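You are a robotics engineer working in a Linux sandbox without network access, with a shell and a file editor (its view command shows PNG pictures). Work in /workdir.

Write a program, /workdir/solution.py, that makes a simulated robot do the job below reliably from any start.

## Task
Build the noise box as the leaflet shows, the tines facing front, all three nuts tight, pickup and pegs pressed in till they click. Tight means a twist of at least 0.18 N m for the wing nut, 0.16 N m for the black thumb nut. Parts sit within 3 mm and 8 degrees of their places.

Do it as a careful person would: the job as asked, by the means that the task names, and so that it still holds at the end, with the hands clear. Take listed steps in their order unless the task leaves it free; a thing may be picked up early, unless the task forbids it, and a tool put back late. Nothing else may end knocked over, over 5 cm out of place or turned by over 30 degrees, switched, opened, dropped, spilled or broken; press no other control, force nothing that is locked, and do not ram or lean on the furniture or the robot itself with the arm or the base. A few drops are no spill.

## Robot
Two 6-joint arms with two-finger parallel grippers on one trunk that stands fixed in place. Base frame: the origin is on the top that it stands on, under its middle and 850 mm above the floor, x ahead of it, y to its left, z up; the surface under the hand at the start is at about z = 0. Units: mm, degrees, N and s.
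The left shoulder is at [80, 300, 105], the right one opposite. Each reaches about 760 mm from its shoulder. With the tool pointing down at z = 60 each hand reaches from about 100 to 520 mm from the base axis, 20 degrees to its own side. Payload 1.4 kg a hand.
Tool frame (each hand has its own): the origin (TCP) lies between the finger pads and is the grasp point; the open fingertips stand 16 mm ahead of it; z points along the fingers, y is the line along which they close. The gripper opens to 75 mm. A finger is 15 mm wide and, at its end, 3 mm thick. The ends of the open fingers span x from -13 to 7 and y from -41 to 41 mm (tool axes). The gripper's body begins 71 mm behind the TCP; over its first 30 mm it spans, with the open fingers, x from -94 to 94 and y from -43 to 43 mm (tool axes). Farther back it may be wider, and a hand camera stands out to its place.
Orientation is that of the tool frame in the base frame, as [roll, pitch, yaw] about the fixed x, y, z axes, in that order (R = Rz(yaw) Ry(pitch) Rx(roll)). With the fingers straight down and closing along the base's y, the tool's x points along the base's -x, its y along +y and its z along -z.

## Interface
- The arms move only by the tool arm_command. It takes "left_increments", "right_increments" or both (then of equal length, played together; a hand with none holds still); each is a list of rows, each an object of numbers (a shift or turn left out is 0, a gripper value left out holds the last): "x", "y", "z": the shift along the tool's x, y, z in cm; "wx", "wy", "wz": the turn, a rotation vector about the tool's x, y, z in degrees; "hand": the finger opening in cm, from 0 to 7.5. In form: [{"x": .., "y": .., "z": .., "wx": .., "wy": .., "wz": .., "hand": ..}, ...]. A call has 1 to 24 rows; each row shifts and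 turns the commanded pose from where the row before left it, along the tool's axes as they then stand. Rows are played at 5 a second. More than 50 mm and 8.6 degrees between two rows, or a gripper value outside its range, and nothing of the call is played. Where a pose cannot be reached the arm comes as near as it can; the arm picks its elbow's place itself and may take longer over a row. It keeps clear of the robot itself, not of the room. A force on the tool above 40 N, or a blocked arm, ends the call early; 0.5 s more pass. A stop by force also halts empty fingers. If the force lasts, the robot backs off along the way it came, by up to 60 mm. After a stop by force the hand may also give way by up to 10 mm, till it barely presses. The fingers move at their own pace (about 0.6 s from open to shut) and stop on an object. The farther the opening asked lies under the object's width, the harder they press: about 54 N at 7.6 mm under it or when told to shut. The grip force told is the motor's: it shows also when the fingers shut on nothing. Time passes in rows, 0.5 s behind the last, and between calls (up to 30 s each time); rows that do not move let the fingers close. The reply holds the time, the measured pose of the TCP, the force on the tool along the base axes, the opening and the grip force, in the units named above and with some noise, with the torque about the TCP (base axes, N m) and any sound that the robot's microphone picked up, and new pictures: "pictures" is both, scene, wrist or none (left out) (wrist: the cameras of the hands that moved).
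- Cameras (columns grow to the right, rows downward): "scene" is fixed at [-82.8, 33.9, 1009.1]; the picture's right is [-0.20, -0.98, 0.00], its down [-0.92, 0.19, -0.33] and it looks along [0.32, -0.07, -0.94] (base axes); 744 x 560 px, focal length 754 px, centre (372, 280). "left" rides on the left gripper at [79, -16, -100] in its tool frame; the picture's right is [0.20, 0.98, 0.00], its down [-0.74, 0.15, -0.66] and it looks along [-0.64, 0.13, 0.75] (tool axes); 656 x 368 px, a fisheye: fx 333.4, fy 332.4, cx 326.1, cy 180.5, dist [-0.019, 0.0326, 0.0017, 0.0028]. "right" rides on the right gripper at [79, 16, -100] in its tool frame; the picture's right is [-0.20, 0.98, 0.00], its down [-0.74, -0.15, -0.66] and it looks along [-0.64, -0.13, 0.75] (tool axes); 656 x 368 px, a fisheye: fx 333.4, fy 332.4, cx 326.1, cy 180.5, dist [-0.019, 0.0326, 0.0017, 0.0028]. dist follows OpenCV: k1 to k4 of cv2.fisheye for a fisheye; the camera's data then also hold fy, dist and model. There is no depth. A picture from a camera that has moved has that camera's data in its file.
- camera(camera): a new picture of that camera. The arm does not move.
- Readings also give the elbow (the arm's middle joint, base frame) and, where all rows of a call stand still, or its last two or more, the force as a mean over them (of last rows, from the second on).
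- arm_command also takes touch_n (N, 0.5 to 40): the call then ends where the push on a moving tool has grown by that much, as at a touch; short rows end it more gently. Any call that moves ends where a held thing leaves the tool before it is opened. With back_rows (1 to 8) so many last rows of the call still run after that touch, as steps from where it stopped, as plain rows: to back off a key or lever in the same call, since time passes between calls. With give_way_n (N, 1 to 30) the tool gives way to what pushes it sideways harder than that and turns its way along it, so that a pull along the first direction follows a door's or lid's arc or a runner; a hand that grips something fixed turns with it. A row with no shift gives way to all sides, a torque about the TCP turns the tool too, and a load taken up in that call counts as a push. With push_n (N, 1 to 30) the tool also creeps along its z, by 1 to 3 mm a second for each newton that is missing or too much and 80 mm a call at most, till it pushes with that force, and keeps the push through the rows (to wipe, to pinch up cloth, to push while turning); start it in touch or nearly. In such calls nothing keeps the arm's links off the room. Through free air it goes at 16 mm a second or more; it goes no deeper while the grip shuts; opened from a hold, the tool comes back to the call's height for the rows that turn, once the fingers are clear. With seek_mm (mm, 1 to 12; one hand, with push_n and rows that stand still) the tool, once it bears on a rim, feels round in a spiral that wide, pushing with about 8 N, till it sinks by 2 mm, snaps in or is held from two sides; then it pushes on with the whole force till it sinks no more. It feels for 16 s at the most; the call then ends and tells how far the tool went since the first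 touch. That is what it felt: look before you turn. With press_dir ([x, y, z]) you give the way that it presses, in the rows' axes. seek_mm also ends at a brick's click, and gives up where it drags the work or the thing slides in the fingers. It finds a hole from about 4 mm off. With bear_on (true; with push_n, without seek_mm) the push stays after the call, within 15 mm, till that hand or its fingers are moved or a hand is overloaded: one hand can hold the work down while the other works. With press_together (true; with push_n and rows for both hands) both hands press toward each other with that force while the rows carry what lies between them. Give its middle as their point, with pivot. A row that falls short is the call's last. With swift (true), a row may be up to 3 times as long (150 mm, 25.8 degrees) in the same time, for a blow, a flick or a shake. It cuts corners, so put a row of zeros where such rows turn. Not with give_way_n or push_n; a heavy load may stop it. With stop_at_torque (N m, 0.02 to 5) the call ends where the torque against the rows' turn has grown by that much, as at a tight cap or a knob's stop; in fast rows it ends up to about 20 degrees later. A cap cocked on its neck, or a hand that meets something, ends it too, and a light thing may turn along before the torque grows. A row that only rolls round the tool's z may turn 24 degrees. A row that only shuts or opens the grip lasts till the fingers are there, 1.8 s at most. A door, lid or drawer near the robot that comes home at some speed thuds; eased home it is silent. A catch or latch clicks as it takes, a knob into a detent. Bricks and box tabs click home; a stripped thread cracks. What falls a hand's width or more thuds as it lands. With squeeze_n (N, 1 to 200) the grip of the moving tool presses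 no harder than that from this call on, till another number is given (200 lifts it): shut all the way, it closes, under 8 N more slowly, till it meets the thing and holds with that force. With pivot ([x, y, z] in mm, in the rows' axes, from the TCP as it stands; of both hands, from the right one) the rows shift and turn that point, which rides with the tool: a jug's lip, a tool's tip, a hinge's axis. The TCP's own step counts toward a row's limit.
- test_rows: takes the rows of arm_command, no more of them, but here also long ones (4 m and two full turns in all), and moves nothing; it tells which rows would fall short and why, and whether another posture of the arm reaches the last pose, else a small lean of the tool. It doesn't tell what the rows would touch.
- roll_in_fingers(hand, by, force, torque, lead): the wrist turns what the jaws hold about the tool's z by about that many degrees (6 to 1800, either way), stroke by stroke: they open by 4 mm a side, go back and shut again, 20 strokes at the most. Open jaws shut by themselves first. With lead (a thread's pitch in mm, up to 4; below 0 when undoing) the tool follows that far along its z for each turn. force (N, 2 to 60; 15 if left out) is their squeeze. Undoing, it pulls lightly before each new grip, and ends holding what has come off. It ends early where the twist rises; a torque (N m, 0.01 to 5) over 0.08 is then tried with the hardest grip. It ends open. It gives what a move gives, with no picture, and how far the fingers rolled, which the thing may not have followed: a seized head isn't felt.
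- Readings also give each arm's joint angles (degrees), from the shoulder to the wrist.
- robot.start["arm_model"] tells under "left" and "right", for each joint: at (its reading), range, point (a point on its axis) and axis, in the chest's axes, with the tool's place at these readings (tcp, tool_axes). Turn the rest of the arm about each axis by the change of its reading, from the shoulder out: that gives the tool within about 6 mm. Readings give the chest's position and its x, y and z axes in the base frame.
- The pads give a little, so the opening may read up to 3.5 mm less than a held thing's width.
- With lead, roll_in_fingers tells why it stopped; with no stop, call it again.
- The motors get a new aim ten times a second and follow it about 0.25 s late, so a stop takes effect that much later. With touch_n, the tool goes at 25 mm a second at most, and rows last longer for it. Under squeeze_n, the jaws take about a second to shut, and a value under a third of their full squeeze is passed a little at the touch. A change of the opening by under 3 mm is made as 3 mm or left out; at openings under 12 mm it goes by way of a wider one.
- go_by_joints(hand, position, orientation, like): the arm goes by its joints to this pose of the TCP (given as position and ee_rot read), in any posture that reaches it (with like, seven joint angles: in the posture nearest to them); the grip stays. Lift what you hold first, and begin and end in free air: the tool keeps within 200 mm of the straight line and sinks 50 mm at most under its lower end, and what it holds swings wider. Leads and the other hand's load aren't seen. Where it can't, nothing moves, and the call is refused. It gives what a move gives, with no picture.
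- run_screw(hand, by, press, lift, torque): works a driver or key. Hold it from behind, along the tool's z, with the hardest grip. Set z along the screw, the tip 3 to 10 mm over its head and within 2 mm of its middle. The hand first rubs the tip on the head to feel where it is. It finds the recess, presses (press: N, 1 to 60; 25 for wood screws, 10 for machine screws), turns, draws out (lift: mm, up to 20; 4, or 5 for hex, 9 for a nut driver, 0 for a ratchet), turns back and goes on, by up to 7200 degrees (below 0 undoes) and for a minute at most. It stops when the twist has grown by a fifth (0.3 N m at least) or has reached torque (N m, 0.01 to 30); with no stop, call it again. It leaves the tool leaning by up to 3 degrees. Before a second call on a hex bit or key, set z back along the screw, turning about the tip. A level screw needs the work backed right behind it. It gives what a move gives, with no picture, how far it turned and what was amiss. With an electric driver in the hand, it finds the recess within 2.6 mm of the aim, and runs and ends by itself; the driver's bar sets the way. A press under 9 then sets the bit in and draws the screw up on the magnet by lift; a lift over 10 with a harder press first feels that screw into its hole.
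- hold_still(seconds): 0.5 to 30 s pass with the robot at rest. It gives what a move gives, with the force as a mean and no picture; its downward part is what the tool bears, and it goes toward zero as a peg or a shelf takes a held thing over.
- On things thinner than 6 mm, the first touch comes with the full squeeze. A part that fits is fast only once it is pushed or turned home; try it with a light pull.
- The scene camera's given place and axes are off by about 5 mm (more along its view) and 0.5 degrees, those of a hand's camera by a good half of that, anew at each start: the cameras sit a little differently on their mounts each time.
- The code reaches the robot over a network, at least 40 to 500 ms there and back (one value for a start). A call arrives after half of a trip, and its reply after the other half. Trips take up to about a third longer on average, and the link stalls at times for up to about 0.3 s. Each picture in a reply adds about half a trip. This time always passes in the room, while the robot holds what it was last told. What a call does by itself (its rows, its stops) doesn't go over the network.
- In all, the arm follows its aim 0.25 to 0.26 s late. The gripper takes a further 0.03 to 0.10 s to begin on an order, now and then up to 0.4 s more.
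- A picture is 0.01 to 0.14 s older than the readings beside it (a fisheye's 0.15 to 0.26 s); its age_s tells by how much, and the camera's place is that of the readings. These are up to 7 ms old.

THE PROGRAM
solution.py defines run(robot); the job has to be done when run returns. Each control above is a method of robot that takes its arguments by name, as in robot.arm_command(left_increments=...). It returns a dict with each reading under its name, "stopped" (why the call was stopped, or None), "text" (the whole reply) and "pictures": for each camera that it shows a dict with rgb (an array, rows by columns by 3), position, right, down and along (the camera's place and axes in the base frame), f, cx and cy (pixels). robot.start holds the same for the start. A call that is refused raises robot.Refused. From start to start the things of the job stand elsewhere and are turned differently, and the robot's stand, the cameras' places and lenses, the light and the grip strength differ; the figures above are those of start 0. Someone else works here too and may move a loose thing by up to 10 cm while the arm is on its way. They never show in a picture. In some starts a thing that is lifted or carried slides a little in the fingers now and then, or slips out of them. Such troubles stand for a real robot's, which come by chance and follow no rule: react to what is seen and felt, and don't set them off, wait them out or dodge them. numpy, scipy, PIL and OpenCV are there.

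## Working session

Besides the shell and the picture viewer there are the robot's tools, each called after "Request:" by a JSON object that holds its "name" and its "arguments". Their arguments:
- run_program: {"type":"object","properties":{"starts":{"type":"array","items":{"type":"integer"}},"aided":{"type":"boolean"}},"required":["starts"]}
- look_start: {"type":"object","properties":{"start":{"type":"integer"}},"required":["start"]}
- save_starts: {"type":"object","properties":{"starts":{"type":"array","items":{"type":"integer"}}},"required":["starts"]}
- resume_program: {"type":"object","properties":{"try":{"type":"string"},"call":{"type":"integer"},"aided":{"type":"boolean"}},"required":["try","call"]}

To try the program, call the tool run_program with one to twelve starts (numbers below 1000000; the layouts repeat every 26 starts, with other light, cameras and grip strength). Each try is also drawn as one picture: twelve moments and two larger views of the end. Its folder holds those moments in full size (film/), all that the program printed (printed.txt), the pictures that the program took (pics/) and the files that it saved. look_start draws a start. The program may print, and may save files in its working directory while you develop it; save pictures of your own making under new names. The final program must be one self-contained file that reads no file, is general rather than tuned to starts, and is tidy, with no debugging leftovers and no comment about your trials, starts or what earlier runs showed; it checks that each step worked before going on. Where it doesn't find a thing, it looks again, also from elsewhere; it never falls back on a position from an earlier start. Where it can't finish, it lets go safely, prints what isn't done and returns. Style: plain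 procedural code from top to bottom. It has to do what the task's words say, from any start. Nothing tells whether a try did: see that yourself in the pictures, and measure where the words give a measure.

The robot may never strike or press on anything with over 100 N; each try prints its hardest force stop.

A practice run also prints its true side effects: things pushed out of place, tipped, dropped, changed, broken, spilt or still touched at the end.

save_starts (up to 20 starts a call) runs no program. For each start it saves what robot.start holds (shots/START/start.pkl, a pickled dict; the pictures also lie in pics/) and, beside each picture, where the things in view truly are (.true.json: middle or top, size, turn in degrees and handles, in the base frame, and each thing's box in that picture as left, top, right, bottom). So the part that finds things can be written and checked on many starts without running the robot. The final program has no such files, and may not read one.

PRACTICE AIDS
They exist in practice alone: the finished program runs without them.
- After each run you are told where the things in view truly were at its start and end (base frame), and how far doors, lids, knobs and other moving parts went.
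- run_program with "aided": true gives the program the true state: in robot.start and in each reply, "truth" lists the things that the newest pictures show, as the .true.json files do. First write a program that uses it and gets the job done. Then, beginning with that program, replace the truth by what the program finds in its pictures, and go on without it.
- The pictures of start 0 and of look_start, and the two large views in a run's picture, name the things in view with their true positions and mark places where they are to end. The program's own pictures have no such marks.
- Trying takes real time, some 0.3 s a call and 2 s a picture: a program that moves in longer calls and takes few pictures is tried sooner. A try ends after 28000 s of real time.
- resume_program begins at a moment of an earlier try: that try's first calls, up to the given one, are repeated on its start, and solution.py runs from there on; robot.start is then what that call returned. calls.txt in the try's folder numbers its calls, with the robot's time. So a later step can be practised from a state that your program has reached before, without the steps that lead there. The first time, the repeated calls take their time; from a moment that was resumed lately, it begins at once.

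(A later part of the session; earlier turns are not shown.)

```bash
cd /workdir; cat src/f_motion.py; sed -n 1,230p src/g_planning.py
```

```text
# ---------------------------------------------------------------- moving

# The joints stick. A joint rests quietly when its aim lies REST from it; it trails its aim by DRAG while it moves
# (the shoulder by more, with its load); and a pulse of one row moves it by PULSE_GAIN times what the pulse has beyond its threshold.
REST = np.array([0, -0.08, -0.22, 0, 0, 0])
DRAG = np.array([0.55, 0.7, 1.1, 1.4, 1.15, 1.05])
THRESHOLD = np.array([0.24, 0.3, 0.7, 0.7, 0.52, 0.45])
PULSE_GAIN = np.array([0.33, 0.55, 0.48, 0.41, 0.34, 0.4])
STEP_GAIN = np.array([0.75, 0.87, 0.79, 0.56, 0.66, 0.57])
SOFTNESS = np.degrees(1 / np.array([80, 80, 80, 10, 10, 10])) + np.r_[0, ARM_MEAN[6:10], 0]
SCATTER = np.array([0.12, 0.18, 0.25, 0.14, 0.08, 0.12])


def resume(hand):
    """Sets the arm's aim to where the arm is, when it is not known after a call that ended early."""
    q, robot = np.clip(arms[hand]['q'] + REST, JOINT_LOW + 1, JOINT_HIGH - 1), session['robot']
    T = link_poses(hand, q)[-1]
    try:
        note(robot.go_by_joints(hand=hand, position=T[:3, 3].tolist(),
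                                orientation=Rotation.from_matrix(T[:3, :3]).as_euler('xyz', degrees=True).tolist()))
        arms[hand]['aim'] = q
    except robot.Refused:
        arms[hand]['aim'] = arms[hand]['q']


def play(hand, aims, opening=None, **options):
    """Sends the arm's aim through a list of joint angles, one row each. False if that was cut short."""
    rows, last = [], arms[hand]['aim']
    for aim in np.clip(aims, JOINT_LOW + 0.5, JOINT_HIGH - 0.5):
        step = untwist(inverse(link_poses(hand, last)[-1]) @ link_poses(hand, aim)[-1])
        parts = int(max(length(step[:3]) / 45, length(step[3:]) / 8)) + 1
        poses = [link_poses(hand, q)[-1] for q in np.linspace(last, aim, parts + 1)]
        for A, B in zip(poses, poses[1:]):
            step = untwist(inverse(A) @ B) / (10, 10, 10, 1, 1, 1)
            rows.append(dict(zip(('x', 'y', 'z', 'wx', 'wy', 'wz'), step.tolist())))
        last = aim
    if opening is not None:
        rows[0]['hand'] = float(np.clip(opening, 0, 75)) / 10
    for part in np.array_split(rows, np.ceil(len(rows) / 24)):
        reply = note(session['robot'].arm_command(**{hand + '_increments': list(part)}, **options))
        if reply['stopped'] or 'out of reach' in reply['text']:
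            resume(hand)
            return False
    arms[hand]['aim'] = last
    return True


def follow(hand, corners, speed=150, **options):
    """Moves through a list of joint angles at an even pace (mm/s), leading each joint by its drag."""
    if not corners or any(q is None for q in corners):
        return False
    path = np.array([arms[hand]['q'], *corners])
    tips = np.array([link_poses(hand, q)[-1][:3, 3] for q in path])
    moves = np.diff(path, axis=0)
    spans = np.maximum(length(np.diff(tips, axis=0)), 4.5 * np.abs(moves).max(1)) + 1e-6
    marks = np.r_[0, np.cumsum(spans)]
    count = int(marks[-1] / (speed * 0.2)) + 3
    progress = np.cumsum(np.minimum(np.minimum(np.arange(count) + 1, np.arange(count, 0, -1)), 3))
    stops = progress / progress[-1] * marks[-1]
    aims = np.stack([np.interp(stops, marks, column) for column in path.T], 1) + REST
    ahead = np.stack([np.interp(stops, marks, column) - np.interp(stops - 25, marks, column) for column in path.T], 1)
    drag = DRAG + (0, 0.09 * abs(gravity_torques(hand, path[-1])[1]), 0, 0, 0, 0)
    led = aims + drag * np.clip(ahead / 0.5, -1, 1)
    return play(hand, [*led, led[-1], led[-1], aims[-1], aims[-1]], **options)


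def glide(hand, T, speed=60):
    """Moves the tool straight to pose T."""
    A = true_tool(hand)
    step = gap(A, T)
    parts = int(max(length(step[:3]) / 15, length(step[3:]) / 10)) + 1
    return follow(hand, [joints_for(hand, pose(twist(step * k / parts)[:3, :3] @ A[:3, :3], A[:3, 3] + step[:3] * k / parts))
                         for k in range(1, parts + 1)], speed)


def nudge(hand, wish):
    """Moves the joints by small amounts, with pulses, and learns from it how hard each one sticks."""
    arm = arms[hand]
    start, sign = arm['q'], np.sign(wish)
    wish = wish + np.where(sign == 0, 0, arm['slack'] + sign * BACKLASH)
    side = (sign > 0).astype(int), np.arange(6)
    threshold = THRESHOLD + arm['stick'][side]
    threshold[1] += 0.12 * abs(gravity_torques(hand, start)[1])
    pulse = sign * (threshold + (1 - STEP_GAIN) * np.minimum(np.abs(wish), 1.5)) / PULSE_GAIN
    aims, links = [start + REST], link_poses(hand, start)
    sinking = -jacobian(hand, links, links[6, :3, 3])[2] * wish
    for group in sorted(((1, 1, 0, 0, 1, 0), (0, 0, 1, 0, 0, 0), (0, 0, 0, 1, 0, 1)), key=sinking.dot):
        if (sign * group).any():
            aims += [aims[-1] + (wish + pulse) * group, aims[-1] + wish * group]
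    play(hand, aims + aims[-1:])
    short = sign * (wish - (arm['q'] - start))
    arm['stick'][side] = np.clip(arm['stick'][side] + 0.5 * np.clip(short, -0.3, 0.3), -0.35, 0.6)


def miss(hand, T, point):
    """How far a point of the tool, and the tool's turn, are from where they would be at pose T."""
    return gap(true_tool(hand) @ shift(*point), T @ shift(*point))


def size_of(error):
    return max(length(error[:2]), abs(error[2]), np.abs(error[3:]).max() / 1.5)


def settle(hand, T, tolerance, point=(0, 0, 0), tries=10):
    """Nudges the tool to pose T, till a point of it is within the tolerance (shifts and turns, base axes)."""
    for count in range(tries):
        error = miss(hand, T, point) / tolerance
        if size_of(error) < 1 + 0.06 * count:
            return True
        links = link_poses(hand, arms[hand]['q'])
        J = jacobian(hand, links, place(links[6], point)) / np.array(tolerance)[:, None]
        best, wish = np.inf, None
        for chosen in itertools.product((0, 1), repeat=6):
            K = J * chosen
            step = np.linalg.solve(K.T @ K + 0.01 * np.eye(6), K.T @ error)
            cost = np.sum((error - K @ step) ** 2) + np.sum((K * SCATTER) ** 2) * (0.6 if count else 0.2)
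            if any(chosen) and cost < best:
                best, wish = cost, step
        if np.abs(wish).max() > 2.5:
            follow(hand, [arms[hand]['q'] + wish], 40)
        else:
            nudge(hand, wish)
    return False


def shoulder_step(hand, q, depth):
    """The change of the joints that lowers the tool by that much, with the shoulder alone."""
    links = link_poses(hand, q)
    return np.array([0, -depth / jacobian(hand, links, links[6, :3, 3])[2, 1], 0, 0, 0, 0])


def dip(hand, depth):
    """Lowers the tool slowly on a sure track: all joints but the shoulder stay stuck."""
    start, step = arms[hand]['q'] + REST, shoulder_step(hand, arms[hand]['q'], depth)
    lead = np.sign(step) * (0.4 + 0.16 * abs(gravity_torques(hand, start)[1]))
    return play(hand, [start + lead + step * share for share in (*np.linspace(0, 1, int(abs(depth) / 2) + 2), 1, 1)])


def bear_down(hand, T, point, force):
    """Pushes straight down with a point of the tool, and eases off. Each joint is led by its give, so that the tool stays at T."""
    q = joints_for(hand, T)
    if q is None:
        return False
    links = link_poses(hand, q)
    torques = -np.degrees(jacobian(hand, links, place(links[6], point))[2]) * force / 1000
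    shares = (0, 0.2, 0.4, 0.55, 0.7, 0.8, 0.9, 1, 1, 1, 1, 0.8, 0.6, 0.4, 0.2, 0, 0)
    return play(hand, [q + REST + share * torques * SOFTNESS for share in shares])


def set_fingers(hand, opening):
    if abs(opening - arms[hand]['opening']) > 1:
        play(hand, [arms[hand]['aim']] * 3, opening)
    return arms[hand]['opening']


# ---------------------------------------------------------------- planning

PARKED = np.array([0.0, -25, 80, 75, 90, 0])


def tool_pose(tips, heading, tilt):
    """The pose with the fingertips at a point, the camera facing one way and the fingers leaning that way."""
    return shift(0, 0, abs(tilt) / 10) @ pose(rz(heading) @ ry(180 - tilt), tips) @ inverse(TIPS)


def azimuth_of(hand, point):
    return np.degrees(np.arctan2(point[1] - 300 * SIDE[hand], point[0] - 60))


def hand_balls(hand, opening):
    """Balls (x, y, z, radius) in the tool's frame that cover the fingers, the gripper's body and the camera."""
    balls = []
    for z in np.linspace(16, -68, 15):
        thickness = np.interp(-z, (-16, 11, 55), (3, 7.4, 26))
        back = np.interp(-z, (-16, 6, 71), (-5, -24, -85))
        balls += [(x, side * (opening / 2 + y), z, 0) for x in np.linspace(back, 7.4, int((7.4 - back) / 7) + 2)
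                  for y in (0, thickness) for side in (1, -1)]
    balls += [(x, y, -86, 16) for x in range(-80, 0, 17) for y in range(-40, 41, 20)]
    balls += [(-99, y, -67, 3) for y in range(-40, 41, 10)]
    balls += [(-44, 0, z, 40) for z in (-115, -150, -185)] + [(x, -12 * SIDE[hand], -128, 24) for x in (10, 35, 60)]
    return np.array(balls + [(84, -18 * SIDE[hand], -105, 18)], float)


def place_balls(T, balls):
    return np.c_[place(T, balls[:, :3]), balls[:, 3]]


def load_balls(name, T):
    points = SHAPES[name]['points']
    points = place(T, points[SHAPES[name]['rank'] < 120 / len(points)])
    return np.c_[points, np.zeros(len(points))]


def arm_balls(links):
    """Balls along the upper arm (the first six), the forearm and the wrist."""
    joints = links[1:5, :3, 3]
    points = np.vstack([np.linspace(a, b, count) for a, b, count in zip(joints, joints[1:], (6, 7, 2))])
    return np.c_[points, np.repeat([38.0, 45.0], (6, 9))]


def base_balls(hand, links):
    """Balls that cover an arm's foot and shoulder, with the margin that the robot keeps from them."""
    foot = np.array([(0, 0, 50, 45), (12, 75, 39, 34), (12, -75, 39, 34), (5, 86, -2, 32), (5, -86, -2, 32)])
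    return np.vstack([foot + (60, 300 * SIDE[hand], 0, 0), np.r_[place(links[0], (23, 0, 102)), 43],
                      np.r_[place(links[1], (0, 0, 40)), 43]])


def obstacles(hand, name=None, tips=None):
    """What an arm has to keep off: solids as (planes, lowest corner, highest corner), the other arm's balls, and floors.

    Leaves out a part. Floors are the solids that lie lower than the fingertips, if those are given."""
    solids, floors = [], []
    for shape, T in [(SHAPES[other], T) for other, T in layout().items() if other != name] + [(ROOM, np.eye(4))]:
        for corners, planes in zip(shape['solids'], shape['planes']):
            corners, planes = place(T, corners), planes @ inverse(T)
            if tips is not None and corners[:, 2].max() <= tips[2]:
                floors.append((planes, corners.min(0), corners.max(0)))
            elif tips is None or not hidden([planes], tips, tips[None] - (0, 0, 9), 1):
                solids.append((planes, corners.min(0), corners.max(0)))
    other = 'left' if hand == 'right' else 'right'
    links = link_poses(other, arms[other]['q'] if tips is None else PARKED)
    body = place_balls(links[6], hand_balls(other, 75)[::-3] + (0, 0, 0, 8))
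    return solids, np.vstack([arm_balls(links), base_balls(other, links), body]) + (0, 0, 0, 15), floors


def room_between(mine, theirs):
    return (cdist(mine[:, :3], theirs[:, :3]) - mine[:, 3:] - theirs[:, 3]).min()


def own_room(hand, q, balls):
    """The room between balls on the tool and the arm's own foot, shoulder and upper arm."""
    links = link_poses(hand, q)
    return room_between(place_balls(links[6], balls), np.vstack([arm_balls(links)[:6], base_balls(hand, links)]))


def room_to(solids, balls, most):
    """The least room between some solids and some balls."""
    centres, radii, room = balls[:, :3], balls[:, 3], most
    low, high = (centres - radii[:, None]).min(0) - most, (centres + radii[:, None]).max(0) + most
    for planes, first, last in solids:
        if (first < high).all() and (last > low).all():
            outside = length(np.maximum(np.maximum(first - centres, centres - last), 0)) - radii
            near = outside < room
            if near.any():
                beyond = (centres[near] @ planes[:, :3].T + planes[:, 3]).max(1) - radii[near]
                room = min(room, np.where(beyond < 0, beyond, np.maximum(beyond, outside[near])).min())
    return room


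def clearance(hand, q, balls, around, most=40.0):
    """The least room between the obstacles and the arm at readings q, with these balls on its tool."""
    every = np.vstack([place_balls(true_tool(hand, q), balls), arm_balls(link_poses(hand, q))[2:]])
    return room_to(around[0], every, min(most, room_between(every, around[1]), own_room(hand, q, balls)))


def off_floors(T, balls, floors):
    """The room between the floors and the tool at T, less a margin for all but the fingertips."""
    return room_to(floors, place_balls(T, np.c_[balls[:, :3], balls[:, 3] + np.clip(-balls[:, 2] / 15, 0, 5)]), 100)


def raised(hand, T, height):
    """Joint angles for the tool that much over pose T, leaning and moved outward as far as reach and room need."""
    turn, balls, choices = rz(azimuth_of(hand, T[:3, 3])), carried_balls(hand), []
    for outward in (0, 0.3, 0.6, 0.9):
        leaning = (joints_for(hand, pose(turn @ ry(-lean) @ turn.T @ T[:3, :3], T[:3, 3] + turn @ (outward * height, 0, height)))
                   for lean in range(0, 61, 4))
        choices += itertools.islice((q for q in leaning if q is not None), 1)
        if not choices or own_room(hand, choices[-1], balls) > 12:
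            break
    if not choices:
        q = joints_for(hand, T)
        return None if q is None else q - shoulder_step(hand, q, height)
    return max(choices, key=lambda q: own_room(hand, q, balls))


def carried_balls(hand):
    load = arms[hand]['load']
    balls = hand_balls(hand, arms[hand]['opening'])
    return np.vstack([balls, load_balls(load['name'], load['pose'])]) if load else balls


def route(hand, goal):
    """The corners of a roomy and short way to the joint angles of the goal; None if there is none."""
    start, balls, around = arms[hand]['q'], carried_balls(hand), obstacles(hand)
    at_start, at_goal = (clearance(hand, q, balls, around) for q in (start, goal))
    if at_goal < -2:
        return None
    least, loaded = min(at_start, at_goal, 12) - 3, bool(arms[hand]['load'])
    leave, arrive = ([q] + [raised(hand, true_tool(hand, q), height) for height in (35, 80, 140)] for q in (start, goal))
    drawn_in = [np.r_[q[0], PARKED[1:5], q[5]] for q in (start, goal)]
    nodes = [q for q in leave + drawn_in + arrive[::-1] if q is not None]
    best = [(0.0, [])]
    for k, end in enumerate(nodes[1:], 1):
        choices = []
        for (cost, corners), begin_at in zip(best, nodes[:k]):
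            if corners is None:
                continue
            span = 5 * np.abs(end - begin_at).max()
            steps = np.linspace(begin_at, end, int(span / 22) + 2)
            cost += span + 20
            for q in steps[1:]:
                if cost >= cheapest(choices)[0]:
                    break
                height = place(true_tool(hand, q), balls[:, :3])[:, 2].min()
                room = clearance(hand, q, balls, around)
                risk = 0.006 * (40 - room) ** 2 + 50 * max(least - room, 0) + 0.01 * max(height - 120, 0) * loaded
                near_end = min(np.abs(q - start).max(), np.abs(q - goal).max()) < 10
                cost += np.inf if room < min(least if near_end else max(least, 0), 5) else risk * span / (len(steps) - 1)
            choices.append((cost, corners + [end]))
        best.append(cheapest(choices))
    return best[-1][1]


def travel(hand, goal):
    return goal is not None and follow(hand, route(hand, goal))


def site_cost(hand, T, balls, around, rise, roll=0):
    """How awkward it is to come straight down on pose T from that much over it."""
    if off_floors(T, balls, around[2]) < 0.5:
        return np.inf
    path = [joints_for(hand, shift(0, 0, height) @ T) for height in (-4, 0, rise / 2, rise)]
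    if any(q is None for q in path):
        return np.inf
    spare = np.minimum(JOINT_HIGH - path, path - JOINT_LOW).min() - 3
    room = min(clearance(hand, q, balls, around, 20) for q in path[1:])
    if room < 1:
        return np.inf
    far = max(length(T[:2, 3] - (60, 300 * SIDE[hand])) - 380, 0)
    stretch = max(68 - path[-1][2], 0)
    return (150 / room + 60 / (spare + 0.5) ** 2 + ((path[0][5] - roll * SIDE[hand]) / 60) ** 2 + far / 40
            + (stretch / 10) ** 2 + 20 * times_tried(hand, T))


def seat_pose(name, height=0):
    return landmark('box') @ shift(*SEATS[name]) @ shift(0, 0, height)


def entry_height(name):
    """How high over its seat a part is when it meets its bolt or hole."""
    x, y, z = SEATS[name]
    return {STUDS[0][1]: STUD_TIP, POST[1]: POST_TIP}.get(y, 0) - z


def times_tried(hand, T):
    """How often the present step has come to nothing with the tool near this pose."""
    return sum(side == hand and (length(gap(T, other).reshape(2, 3)) < (30, 20)).all() for side, other in session['tried'])


def lies(T):
    return T[2, 2] < 0.85


def grip_on(name, heading, tilt):
    """The tool's pose in an upright part's frame."""
    return tool_pose(GRIPS[name][0], heading, tilt)


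def box_in_view(hand, T, opening):
    """How many points of the box's edges a hand's camera would see with the tool at T."""
    lens, seat = session['robot'].start['pictures'][hand], inverse(camera_seat(hand))
    box = seat @ inverse(T) @ landmark('box')
    blockers = [(gripper_shape(opening), seat)] + [(SHAPES[name], box @ X) for name, X in mounted.items() if 'bell' in name]
    return len(outline(lens, SHAPES['box'], box, blockers)['points'])


def head_room(name, grip):
    """How far over a grip the fingertips pass clear of the part."""
    T = things[name]
    return max(place(T, SHAPES[name]['points'])[:, 2].max() - (T @ grip @ TIPS)[2, 3] + 8, 22)


def seat_cost(hand, name, grip, around):
    """How awkward it is to fit a part that is held so, and how poor the camera's view is then."""
    T, width, entry = seat_pose(name) @ grip, GRIPS[name][1], entry_height(name)
    cost = site_cost(hand, T, hand_balls(hand, width + 10), around, entry + 12, 90 if 'nut' in name else 0)
    if cost < np.inf:
        cost += 1000 / max(min(box_in_view(hand, shift(0, 0, height) @ T, width) for height in (0, entry + 12)) - 140, 0.1)
        eye, foot = (T @ camera_seat(hand))[:3, 3], seat_pose(name, 16)[:3, 3]
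        cost += 30 * (name in SOCKETS and hidden([solid[0] for solid in around[0]], eye, foot[None], 2)[0])
    return cost


def cheapest(choices):
    """The cheapest of some (cost, choice) pairs."""
```

```bash
cd /workdir; sed -n 231,445p src/g_planning.py; cat src/h_finding.py
```

```text
    return min([(np.inf, None), *choices], key=lambda choice: choice[0])


def grip_plan(hand, width, opening, grip, kind):
    """How a part is taken: the grip is the tool's pose in its frame; the kind is 'fit', 'move', 'blind' or 'rake'."""
    return {'hand': hand, 'width': width, 'opening': min(opening, 75), 'grip': grip, 'kind': kind}


def plan_grip(name):
    """The best way to take a part, or to get it into the open; None if there is none."""
    movable, plan = name not in racked and not on_axis(name, things[name]), None
    if not (movable and session['blind']):
        plan = plan_rescue(name) if lies(things[name]) else plan_upright(name, 15 if name in racked and 'peg' in name else 22)[1]
    if plan or not movable:
        return plan
    return plan_rake(name) or plan_seizure(name) if len(session['tried']) % 3 == 2 else plan_seizure(name) or plan_rake(name)


def plan_upright(name, spare):
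    """The cost and the plan for taking an upright part and fitting it.

    The fingers open by the spare more than the part is wide, or by less where room is short."""
    (tips, width), anyhow, best = GRIPS[name], range(0, 360, 15), (np.inf, None)
    headings = (0, 180) if name in PERIODS else anyhow
    for hand in SIDE:
        at_pick, at_seat = (obstacles(hand, name, place(T, tips)) for T in (things[name], seat_pose(name)))
        wide = hand_balls(hand, min(width + spare, 75))
        rise = max(head_room(name, grip_on(name, 0, 0)) + 3, (entry_height(name) + 12) * on_axis(name, things[name]))
        for tilt in (0, 8, -8, 16, -16, 24, -24, 32, -32, 40):
            cost = 500 / spare + (tilt / 8) ** 2 * (2 if name in SOCKETS and tilt < -10 else 0.7)
            if cost + 15 > best[0]:
                continue
            picks = {h: site_cost(hand, things[name] @ grip_on(name, h, tilt), wide, at_pick, rise) for h in headings}
            if min(picks.values()) == np.inf:
                continue
            seats = {h: seat_cost(hand, name, grip_on(name, h, tilt), at_seat)
                     for h in (headings if name in ('bridge', 'comb') else anyhow)}
            best = cheapest([best] + [(cost + picks[h] + (seats[h] if name == 'comb' else min(seats.values())),
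                                       grip_plan(hand, width, width + spare, grip_on(name, h, tilt), 'fit')) for h in picks])
    return cheapest([best, plan_upright(name, spare / 2)]) if best[0] > 90 + 500 / spare and spare > 8 else best


def slant_of(name, axis, direction):
    """The angle between a part's axis and a direction."""
    along = axis @ direction
    return np.degrees(np.arccos(np.clip(abs(along) if name in REVERSIBLE else along, -1, 1)))


def grip_on_fallen(waist, heading, tilt):
    return tool_pose(waist + rz(heading) @ (tilt / 12, 0, -4), heading, tilt)


def slanted_seat_cost(hand, name, grip):
    around = obstacles(hand, name, place(seat_pose(name) @ grip, TIPS[:3, 3]))
    return min(seat_cost(hand, name, pose(rz(turn)) @ grip, around) for turn in range(0, 360, 15))


def plan_rescue(name):
    """The plan for a fallen part. It is taken aslant, so that the hand can turn it upright.

    A peg cannot stand, and goes straight into its socket; where it cannot be taken so, it is first moved into the open."""
    T, choices = things[name], []
    across = T[:3, ACROSS[name]] if name in ACROSS else np.cross(T[:3, 2], (0, 0, 1))
    headings = np.degrees(np.arctan2(across[1], across[0])) + (np.array([90, 270]) if length(across) > 0.3 else np.arange(0, 360, 30))
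    for hand, (x, z, width) in itertools.product(SIDE, WAISTS[name]):
        waist = place(T, (x, 0, z)) - (0, 0, 1.8 * ('wing' in name and T[2, 2] > -0.7))
        around = obstacles(hand, name, waist - (0, 0, 4))
        for spare, heading, tilt in itertools.product((18, 8), headings, range(-51, 52, 6)):
            tool = grip_on_fallen(waist, heading, tilt)
            plan = grip_plan(hand, width, width + spare, inverse(T) @ tool, 'move')
            cost = site_cost(hand, tool, hand_balls(hand, plan['opening']), around, 30) + 200 / spare
            slant = slant_of(name, T[:3, 2], -tool[:3, 2])
            if cost < np.inf and name in SOCKETS and z > 25 and 40 < slant < 67:
                choices.append((cost + slanted_seat_cost(hand, name, plan['grip']), dict(plan, kind='fit')))
            overhang = x * plan['grip'][0, 2] if name == 'comb' else abs(x) / 5
            choices.append((cost + overhang + (tilt / 12) ** 2 + (60 if name in SOCKETS else 2 * max(slant, 42)), plan))
    return cheapest(choices)[1]


def rolled(T, roll):
    """The tool's pose T, leaning sideways about the fingertips."""
    return T @ TIPS @ pose(rx(roll)) @ inverse(TIPS)


def strip_across(name, point, heading):
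    """A part's points that lie within a finger's width of an upright plane through a point; y runs along that plane."""
    points = (place(things[name], SHAPES[name]['points']) - point) @ rz(heading)
    return points[np.abs(points[:, 0]) < 7]


def plan_seizure(name):
    """The plan for a part that shows badly or has no room for a proper grip: any side will do to move it into the open."""
    T, best = things[name], (np.inf, None)
    for hand, (x, z, girth) in itertools.product(SIDE, WAISTS[name]):
        waist = place(T, (x, 0, z))
        around = obstacles(hand, name, waist - (0, 0, 4))
        for heading in range(0, 360, 15):
            strip = strip_across(name, waist, heading)
            middle, width = strip[:, 1].max() - np.ptp(strip[:, 1]) / 2, np.ptp(strip[:, 1])
            for spare, roll, tilt, aside in itertools.product((26, 12), (0, 20, -20), (0, 18, -18, 36, -36), (0, 3.5)):
                cost = width + 400 / spare + abs(roll) + (tilt / 12) ** 2 + 2 * aside
                if width < girth + 5 and cost + 10 < best[0]:
                    height = strip[:, 2].min() + 2.5 + (width + spare + 6) / 2 * abs(rx(roll)[1, 2])
                    tool = rolled(tool_pose(waist + rz(heading) @ (aside, middle, height), heading, tilt), roll)
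                    plan = grip_plan(hand, width, width + spare, inverse(T) @ tool, 'blind')
                    balls = np.vstack([hand_balls(hand, plan['opening']), hand_balls(hand, width)[:30]])
                    best = cheapest([best, (cost + site_cost(hand, tool, balls, around, 30), plan)])
    return best[1]


def plan_rake(name):
    """The plan for a part that lies against something: shut fingers come down on its back and draw it away, a peg sideways."""
    T, best = things[name], (np.inf, None)
    middle = place(T, (0, 0, (SHAPES[name]['points'][:, 2].max() + 10 * (name in SOCKETS)) / 2))
    solids = [solid for solid in obstacles('left', name)[0] if solid[2][2] > middle[2]]
    ways = np.degrees(np.arctan2(T[1, 2], T[0, 2])) + np.arange(0, 360, 180 if name in SOCKETS else 15)
    _, way, far = max((sum(room_to(solids, load_balls(name, shift(*rz(way)[:, 1] * far * share) @ T), 30) for share in (0.5, 1, 1)),
                       way, far) for way in ways for far in (20, 30, 40))
    strip, draw = strip_across(name, middle, way), rz(way)[:, 1] * far
    for hand in SIDE:
        around, balls = obstacles(hand, name, middle), hand_balls(hand, 0)
        for back, heading, roll, tilt in itertools.product((strip[:, 1].min() - 4, strip[:, 1].min(), strip[:, 1].min() / 3),
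                                                           range(0, 360, 30), *[(0, 18, -18, 28, -28, 38, -38)] * 2):
            cost = 6 * (back - strip[:, 1].min() + 4) + (tilt / 12) ** 2 + (roll / 12) ** 2
            tool = rolled(tool_pose((0, 0, 0), way + heading, tilt), roll)
            corners = place(tool, balls[:12, :3])
            lowest = corners[corners[:, 2] < corners[:, 2].min() + 1].mean(0)
            tool = shift(*(middle + rz(way) @ (0, back, strip[:, 2].max() - 2) - lowest)) @ tool
            for share in (0, 0.6):
                cost += site_cost(hand, shift(*share * draw) @ tool, balls, around, 30) if cost + 8 < best[0] else np.inf
            best = cheapest([best, (cost, dict(grip_plan(hand, 0, 0, inverse(T) @ tool, 'rake'), draw=draw))])
    return best[1]


def slanted_grips(name):
    """Hands and grips by which a part that lies level can be brought upright, each with what it costs at a peg's socket."""
    level, grips = pose(ry(90)), []
    for hand, (heading, tilt) in itertools.product(SIDE, ((0, -33), (180, 33))):
        grip = inverse(level) @ grip_on_fallen(place(level, (0, 0, WAISTS[name][0][1])), heading, tilt)
        grips.append((hand, grip, slanted_seat_cost(hand, name, grip) if name in SOCKETS else 0))
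    return grips


def open_spots(hand, name):
    """The roomiest points of the table within easy reach of a hand."""
    solids = [solid for solid in obstacles(hand, name)[0] if solid[2][2] > 1]
    spots = [np.array((x, y, 0.0)) for x, y in itertools.product(range(160, 480, 35), range(-350, 300, 35))]
    return sorted(spots, key=lambda spot: abs(length(spot[:2] - (60, 300 * SIDE[hand])) - 320) / 6
                  - room_to(solids, np.r_[spot + (0, 0, 8), 0][None], 70))[:30]


def release_attitudes(hand, balls, floors):
    """Poses of the tool that leave the held part on the table, a peg level and another part upright, and what they miss by.

    An upturned bell tips over only from well beyond its edge, and is let go from a little higher for that."""
    load, attitudes = arms[hand]['load'], []
    name = load['name']
    for tilt in range(-80, 81, 2):
        T = pose(ry(180) @ rx(0.6 * tilt) if name == 'bridge' and abs(load['pose'][1, 2]) > 0.7 else ry(180 - tilt))
        points = place(T @ load['pose'], SHAPES[name]['points'])
        T = shift(*-points.mean(0)[:2], 0.5 - points[:, 2].min()) @ T
        drop = max(100 - off_floors(shift(300, 0, 99) @ T, balls, floors), 0)
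        slant = slant_of(name, (T @ load['pose'])[:3, 2], (0, 0, 1))
        amiss = abs(slant - 90) if name in SOCKETS else slant
        attitudes.append((amiss + abs(tilt) / 20 + drop * (0.2 if name in CROWNS and slant > 57 else 3), shift(0, 0, drop) @ T))
    return sorted(attitudes, key=lambda attitude: attitude[0])[:12:3]


def plan_release(hand):
    """The tool's pose for setting the held part down in the open, so that it is easily taken again."""
    load, best = arms[hand]['load'], (np.inf, None)
    name, balls = load['name'], hand_balls(hand, min(arms[hand]['opening'] + 15, 75))
    spots, grips = open_spots(hand, name), slanted_grips(name) if name not in ACROSS else []
    around = {side: obstacles(side, name, spots[0] + (0, 0, 1)) for side in SIDE}
    solids, _, floors = around[hand]
    for (amiss, attitude), spot, heading in itertools.product(release_attitudes(hand, balls, floors), spots, range(0, 360, 30)):
        T = pose(rz(heading), spot) @ attitude
        X, cost = T @ load['pose'], 2 * amiss
        if cost + 12 < best[0]:
            cost += site_cost(hand, T, balls, around[hand], 40) + 300 / max(room_to(solids, load_balls(name, X), 60), 0.1)
            cost += abs(wrap(yaw_of(X) - yaw_of(landmark('box')), PERIODS.get(name, 1))) / 10
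            if cost < best[0] and grips and slant_of(name, X[:3, 2], (0, 0, 1)) > 66:
                level = pose(rz(yaw_of(X @ pose(ry(-90)))) @ ry(90), (*X[:2, 3], 8))
                cost += min([120] + [later + site_cost(side, level @ grip, hand_balls(side, 34), around[side], 30)
                                     for side, grip, later in grips if later < 120])
            best = cheapest([best, (cost, T)])
    return best[1]


def plan_turn(hand):
    """How the held part is best turned on its seat; None if it cannot be fitted as it is held."""
    load = arms[hand]['load']
    name, grip = load['name'], inverse(load['pose'])
    around = obstacles(hand, name, place(seat_pose(name) @ grip, TIPS[:3, 3]))
    turns = {'bridge': (0, 180), 'comb': (0,)}.get(name, range(0, 360, 15))
    cost, turn = min((seat_cost(hand, name, pose(rz(turn)) @ grip, around), turn) for turn in turns)
    return turn if cost < np.inf else None


def viewpoint(hand, target, eyes):
    """Joint angles from which a hand's camera has a free view of a point: handy ones, away from these earlier eyes."""
    balls, around, best = hand_balls(hand, 75), obstacles(hand), (np.inf, None)
    for heading, tilt, distance in itertools.product(range(0, 360, 30), (-30, -15, 0, 15, 30), (220, 280, 340)):
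        R = rz(heading) @ ry(180 - tilt)
        T = pose(R, target - R @ place(camera_seat(hand), np.array([0, -0.25, 0.97]) * distance))
        q, eye = joints_for(hand, T) if T[2, 3] > 90 else None, (T @ camera_seat(hand))[:3, 3]
        if q is not None and abs(q[5]) < 105:
            apart = min([length(np.cross(eye - target, other - target)) / length(other - target) / distance for other in eyes], default=0)
            cost = abs(tilt) / 15 + abs(q[5]) / 60 + abs(distance - 260) / 50 - 8 * min(apart, 0.7)
            if cost < best[0] and clearance(hand, q, balls, around) > 20 and not hidden(
                    [solid[0] for solid in around[0]], eye, (target + 0.15 * (eye - target))[None], 0):
                best = cost, q
    return best[1]


# ---------------------------------------------------------------- finding things

def camera_pose(picture):
    return session['scene'] if picture['camera'] == 'scene' else true_camera(picture['camera'])


def in_the_way(picture, name):
    """The shapes that may hide a thing in a picture, with their poses in the camera's frame."""
    view, hand = inverse(camera_pose(picture)), picture['camera']
    blockers = [(SHAPES[other], view @ T) for other, T in layout().items() if other != name]
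    if hand in SIDE:
        seat, load = inverse(camera_seat(hand)), arms[hand]['load']
        blockers.append((gripper_shape(arms[hand]['opening']), seat))
        if load and load['name'] != name:
            blockers.append((SHAPES[load['name']], seat @ load['pose']))
    return blockers


def developed(picture, camera):
    """Prepares a picture, with the table's tint in it; where too little of the table shows, the last one holds."""
    picture = dict(prepare(picture), camera=camera)
    points = place(inverse(camera_pose(picture)), list(itertools.product(range(80, 450, 12), range(-380, 300, 12), [0])))
    points = points[in_frame(picture, project(picture, points)) & (points[:, 2] > 0)]
    for shape, X in in_the_way(picture, None):
        points = points[~hidden(shape['planes'], inverse(X)[:3, 3], place(inverse(X), points), 3)]
    tints = picture['tints'][tuple(project(picture, points).astype(int).T[::-1])]
    tints = tints[length(tints[:, :2] - GREY[:2]) < 0.15]
    if len(tints) > 60:
        session['table', camera] = np.median(tints, 0)
    return dict(picture, table=session.get(('table', camera), GREY))


def snap(camera):
    return developed(session['robot'].camera(camera=camera)['pictures'][camera], camera)


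def merit(picture, name, found):
    """How well a fitted shape agrees with a picture, by its edges and its colours, from 0 to 2."""
    edge = found['edge']
    if found['share'] == 0:
        return 0.0
    return found['share'] + contrast(paint(picture, PAINTS[name]), edge['pixels'][None], edge, 2.5)[0]


def peg_merit(picture, name, found):
    """The merit of a peg, chiefly that of its worse end. A coil has no colour, and is known by its ridges."""
    edge, top = found['edge'], PEG_LENGTHS[name]
    ends = [edge['points'][:, 2] < 24.5, edge['points'][:, 2] > (24.5 if 'spring' in name else top - 17)]
    axis = project(picture, place(found['pose'], np.linspace((0, 0, 26), (0, 0, top - 4), top - 29)))
    if min(end.sum() for end in ends) < 10 or length(axis[-1] - axis[0]) < 0.7 * len(axis):
        return 0.0
    foot, head = ({key: edge[key][end] for key in ('pixels', 'normals', 'painted', 'found')} for end in ends)
    worths = [merit(picture, name, {'edge': end, 'share': end['found'].mean()}) for end in (foot, head)]
    if 'spring' in name:
        ridges = np.abs(np.diff(sample(picture['tints'][..., 2], axis + np.array([(0, 0), (2, 2), (2, -2)])[:, None]), 2))
        worths[1] += min(np.percentile(ridges.mean(0), 25) / 0.035, 0.8)
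    return 0.7 * min(worths) + 0.3 * max(worths)


def sight(picture, name, T, span, turn):
    """Looks for a thing within a span and a turn from pose T. Gives its pose, its merit and how much of it shows."""
    shape, mask, view = SHAPES[name], paint(picture, PAINTS[name]), inverse(camera_pose(picture))
    middle = shape['solids'][0].mean(0)
    pixel, size = length(place(view, T[:3, 3])) / picture['f'], length((shape['points'] - middle) @ T[:2, :3].T).max()
    blockers, grid = in_the_way(picture, name), np.inf
    while grid > 1.5 * pixel:
        grid = max(span / 9, 1.5 * pixel)
        step = min(np.degrees(2.5 * grid / size), 20)
        turns = np.arange(-int(turn / step), int(turn / step) + 1) * step
        starts = [view @ pose(rz(angle) @ T[:3, :3], place(T, middle)) @ shift(*-middle) for angle in turns]
        T = inverse(view) @ scan(picture, shape, starts, view[:3, :2].T, span, blockers if len(starts) < 8 else (), mask)
        span, turn = 2 * grid, min(turn, step)
    lean = 4 if lies(T) and name in SOCKETS else 0.5
    axes = block_diag(T[:3, :3], T[:3, :3]).T * (3, 3, 2.5, lean, lean, 3 if turn else 0.1)
    found = fit(picture, shape, view @ T, axes @ axes.T, blockers, (4, 2.5, 2))
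    seen = inverse(view) @ found['pose']
    eye, direction = inverse(view)[:3, 3], place(seen, middle) - inverse(view)[:3, 3]
    T = pose(rz(gap(T, seen)[5]) @ T[:3, :3], T[:3, 3])
    T[:3, 3] += eye + direction * (place(T, middle)[2] - eye[2]) / direction[2] - place(T, middle)
    return T, (peg_merit if name in SOCKETS else merit)(picture, name, found), found['edge']['shown']


def blobs(picture, colour):
    """The patches of a colour in a picture: their directions in the base frame, and their solid angles."""
    mask = cv2.morphologyEx((paint(picture, (colour,)) > 0.5).astype(np.uint8), cv2.MORPH_OPEN, np.ones((2, 2)))
    _, _, stats, middles = cv2.connectedComponentsWithStats(mask)
    return zip(rays(picture, middles[1:]) @ camera_pose(picture)[:3, :3].T, stats[1:, 4] / picture['f'] ** 2)


def over(name, point, margin=0):
    """Whether a point is over the box or the stand."""
    half = SHAPES[name]['solids'][0].max(0)[:2]
    return name in layout() and (np.abs(place(inverse(layout()[name]), point)[:2]) < half + margin).all()


def rests(name):
    """The poses in which a thing may rest over the origin, each with the height of its ground."""
    if name in ('box', 'stand'):
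        return [(shift(0, 0, BOX_TOP * (name == 'box')), 0)]
    turns = [np.eye(3)] * (name not in SOCKETS) + FALLS.get(name, []) * (name in fallen)
    return [(pose(R, (0, 0, ground - (SHAPES[name]['points'] @ R[2]).min())), ground)
            for R in turns for ground in (0, STAND_TOP, BOX_TOP)]


def candidates(picture, name):
    """Poses, on the table, the stand or the box, at which a thing would cover a patch of its colour."""
    camera, corners, colour = camera_pose(picture), SHAPES[name]['solids'][0], PAINTS[name][0]
    taken = [place(T, solid.mean(0)) - camera[:3, 3] for other, T in layout().items() for solid in SHAPES[other]['solids']
             if other != name and other in SEATS and colour in PAINTS[other]]
    taken += [seat_pose('pickup', 7)[:3, 3] - camera[:3, 3]] if 'wing' in name else []
    poses = [things['stand'] @ shift(*STAND_HOLES[name], 6)] if name in SOCKETS and 'stand' in things else []
    for (direction, solid_angle), (rest, ground) in itertools.product(blobs(picture, colour), rests(name)):
        middle = place(rest, corners.mean(0))
        spot = camera[:3, 3] + direction * (middle[2] - camera[2, 3]) / min(direction[2], -0.2)
        if direction[2] > -0.2 or not ((115 if abs(spot[1]) > 170 else 20) < spot[0] < 640 and -450 < spot[1] < 350):
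            continue
        if {0: name in SEATS and spot[2] < BOX_TOP and over('box', spot), STAND_TOP: not over('stand', spot, 30 * (name in SOCKETS)),
                BOX_TOP: not over('box', spot, 20 * (name in SOCKETS))}[ground]:
            continue
        T = shift(*(spot - middle)) @ rest
        area = cv2.contourArea(cv2.convexHull(project(picture, place(inverse(camera) @ T, corners)).astype(np.float32)))
        if 0.25 < solid_angle * picture['f'] ** 2 / (area + 1) < (3.5 if 'wing' in name else 1.6) and area > 20:
            poses += [T] if all(length(np.cross(direction, other)) > 8 for other in taken) else []
    return poses


def shaded(picture):
    """The picture with its brightness measured against the shade around each pixel."""
    levels = np.clip((picture['tints'][..., 2] - picture['table'][2]) * 100 + 100, 40, 100).astype(np.uint8)
    return dict(picture, paints={}, table=picture['table'] + (cv2.medianBlur(levels, 61)[..., None] / 100 - 1) * (0, 0, 1))


def best_sighting(picture, name):
    """The pose at which a picture most likely shows a thing, and its merit. One that is cut off is no more than a hint."""
    size, sightings, best = length(SHAPES[name]['points'][:, :2]).max(), [], (None, 0)
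    for view in [picture] + ([shaded(picture)] if PAINTS[name][0] in ('white', 'black') else []):
        for T in candidates(view, name):
            if outline(view, SHAPES[name], inverse(camera_pose(view)) @ T, in_the_way(view, name))['shown'] > 0.3:
                turn = 180 if T[2, 2] > -0.9 and lies(T) else PERIODS.get(name, 0) / 2
                sightings.append(sight(view, name, T, 3 + 0.4 * size, turn))
    for T, worth, shown in sightings:
        outdone = any(other > worth + 0.3 and length(X[:3, 3] - T[:3, 3]) < size for X, other, _ in sightings)
        if outdone or shown < (0.4 if name == 'box' else 0.65):
            worth = min(worth / 2, 0.75)
        if worth > best[1]:
            best = T, worth
    return best


def find_box(picture):
    """Takes note of the box, with its sockets and bolts the right way round; tells whether it shows."""
    T, worth = best_sighting(picture, 'box')
    if worth > 0.8:
        both = [sight(picture, 'box', T @ pose(rz(turn)), 4, 1) for turn in (0, 180)]
        set_landmark('box', max(both, key=lambda found: found[1] - 0.03 * found[0][1, 0])[0], (9, 9, 0.01, 0.01, 0.01, 1.5))
    return worth > 0.8


def find_leaflet(picture):
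    """The leaflet leans against the wall ahead."""
    found = [sight(picture, 'leaflet', pose(rz(-90), (500, y, 0)), 80, 5) for y in (-150, 0, 150)]
    things['leaflet'] = max(found, key=lambda found: found[1])[0]


def alike(name, T):
    """Of the poses in which a thing looks as it does at T, the one that is turned least from the last one known."""
    last = things.get(name, lost.get(name))
    if last is None or lies(T) or lies(last):
        return T
    turn = yaw_of(T) - yaw_of(last)
    return T @ pose(rz(wrap(turn, PERIODS.get(name, 1e-3)) - turn))


def note_stand(picture, T):
    """Takes note of the stand and its pegs, whose heads tell which way round it is."""
    def heads_seen(S):
        heads = {name: place(inverse(camera_pose(picture)) @ S, (*STAND_HOLES[name], PEG_LENGTHS[name] - 2)) for name in racked}
        return sum(sample(paint(picture, PAINTS[name][:1]), project(picture, head[None, None]))[0, 0]
                   for name, head in heads.items() if 'peg' in name)
    lead = heads_seen(T) - heads_seen(T @ pose(rz(180)))
    if abs(lead) > 1.5 or 'stand' in (*things, *lost):
        things['stand'] = T @ pose(rz(180)) if lead < -1.5 else T
        things.update({name: things['stand'] @ shift(*STAND_HOLES[name], 6) for name in racked})


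def note_part(name, T):
    things[name] = alike(name, T)
    (racked.add if name in SOCKETS and not lies(T) else racked.discard)(name)


def on_axis(name, T):
    """Whether a part at pose T is right over its seat, or on it."""
    return name in SEATS and not lies(T) and length(T[:2, 3] - seat_pose(name)[:2, 3]) < 5


def loose_things():
    held = [arm['load']['name'] for arm in arms.values() if arm['load']]
    return [name for name in ('stand', *SEATS) if name not in (*mounted, *(racked - fallen), *held)
            and not (name in things and (lies(things[name]) or on_axis(name, things[name])))]


def stays(picture, name, T, worth):
    """Whether a thing that was sighted at T is more likely where it was believed to be."""
    off = length(T[:3, 3] - things[name][:3, 3])
    if off < 25 and length(T[:3, 3] - camera_pose(picture)[:3, 3]) > 380:
        return True
    X, other, _ = sight(picture, name, things[name], 6, 3) if off > 12 else (T, 0, 0)
    return other > worth - 0.3 and length(X[:3, 3] - T[:3, 3]) > 12


def notice(picture):
    """Takes note of the leaflet and of the loose things that stand clearly in a hand's picture."""
    T, worth, shown = sight(picture, 'leaflet', things['leaflet'], 30, 3)
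    if worth > 1.3 and shown > 0.3 and camera_pose(picture)[2, 3] > 200 and length(gap(T, things['leaflet'])[:3]) < 45:
        things['leaflet'] = T
    for name in sorted(loose_things(), key=lambda name: name in things):
        T, worth = best_sighting(picture, name)
        if worth > 1.4 and not lies(T) and not (name in things and stays(picture, name, T, worth)):
            if name == 'stand':
                note_stand(picture, alike(name, T))
            else:
                note_part(name, T)
```

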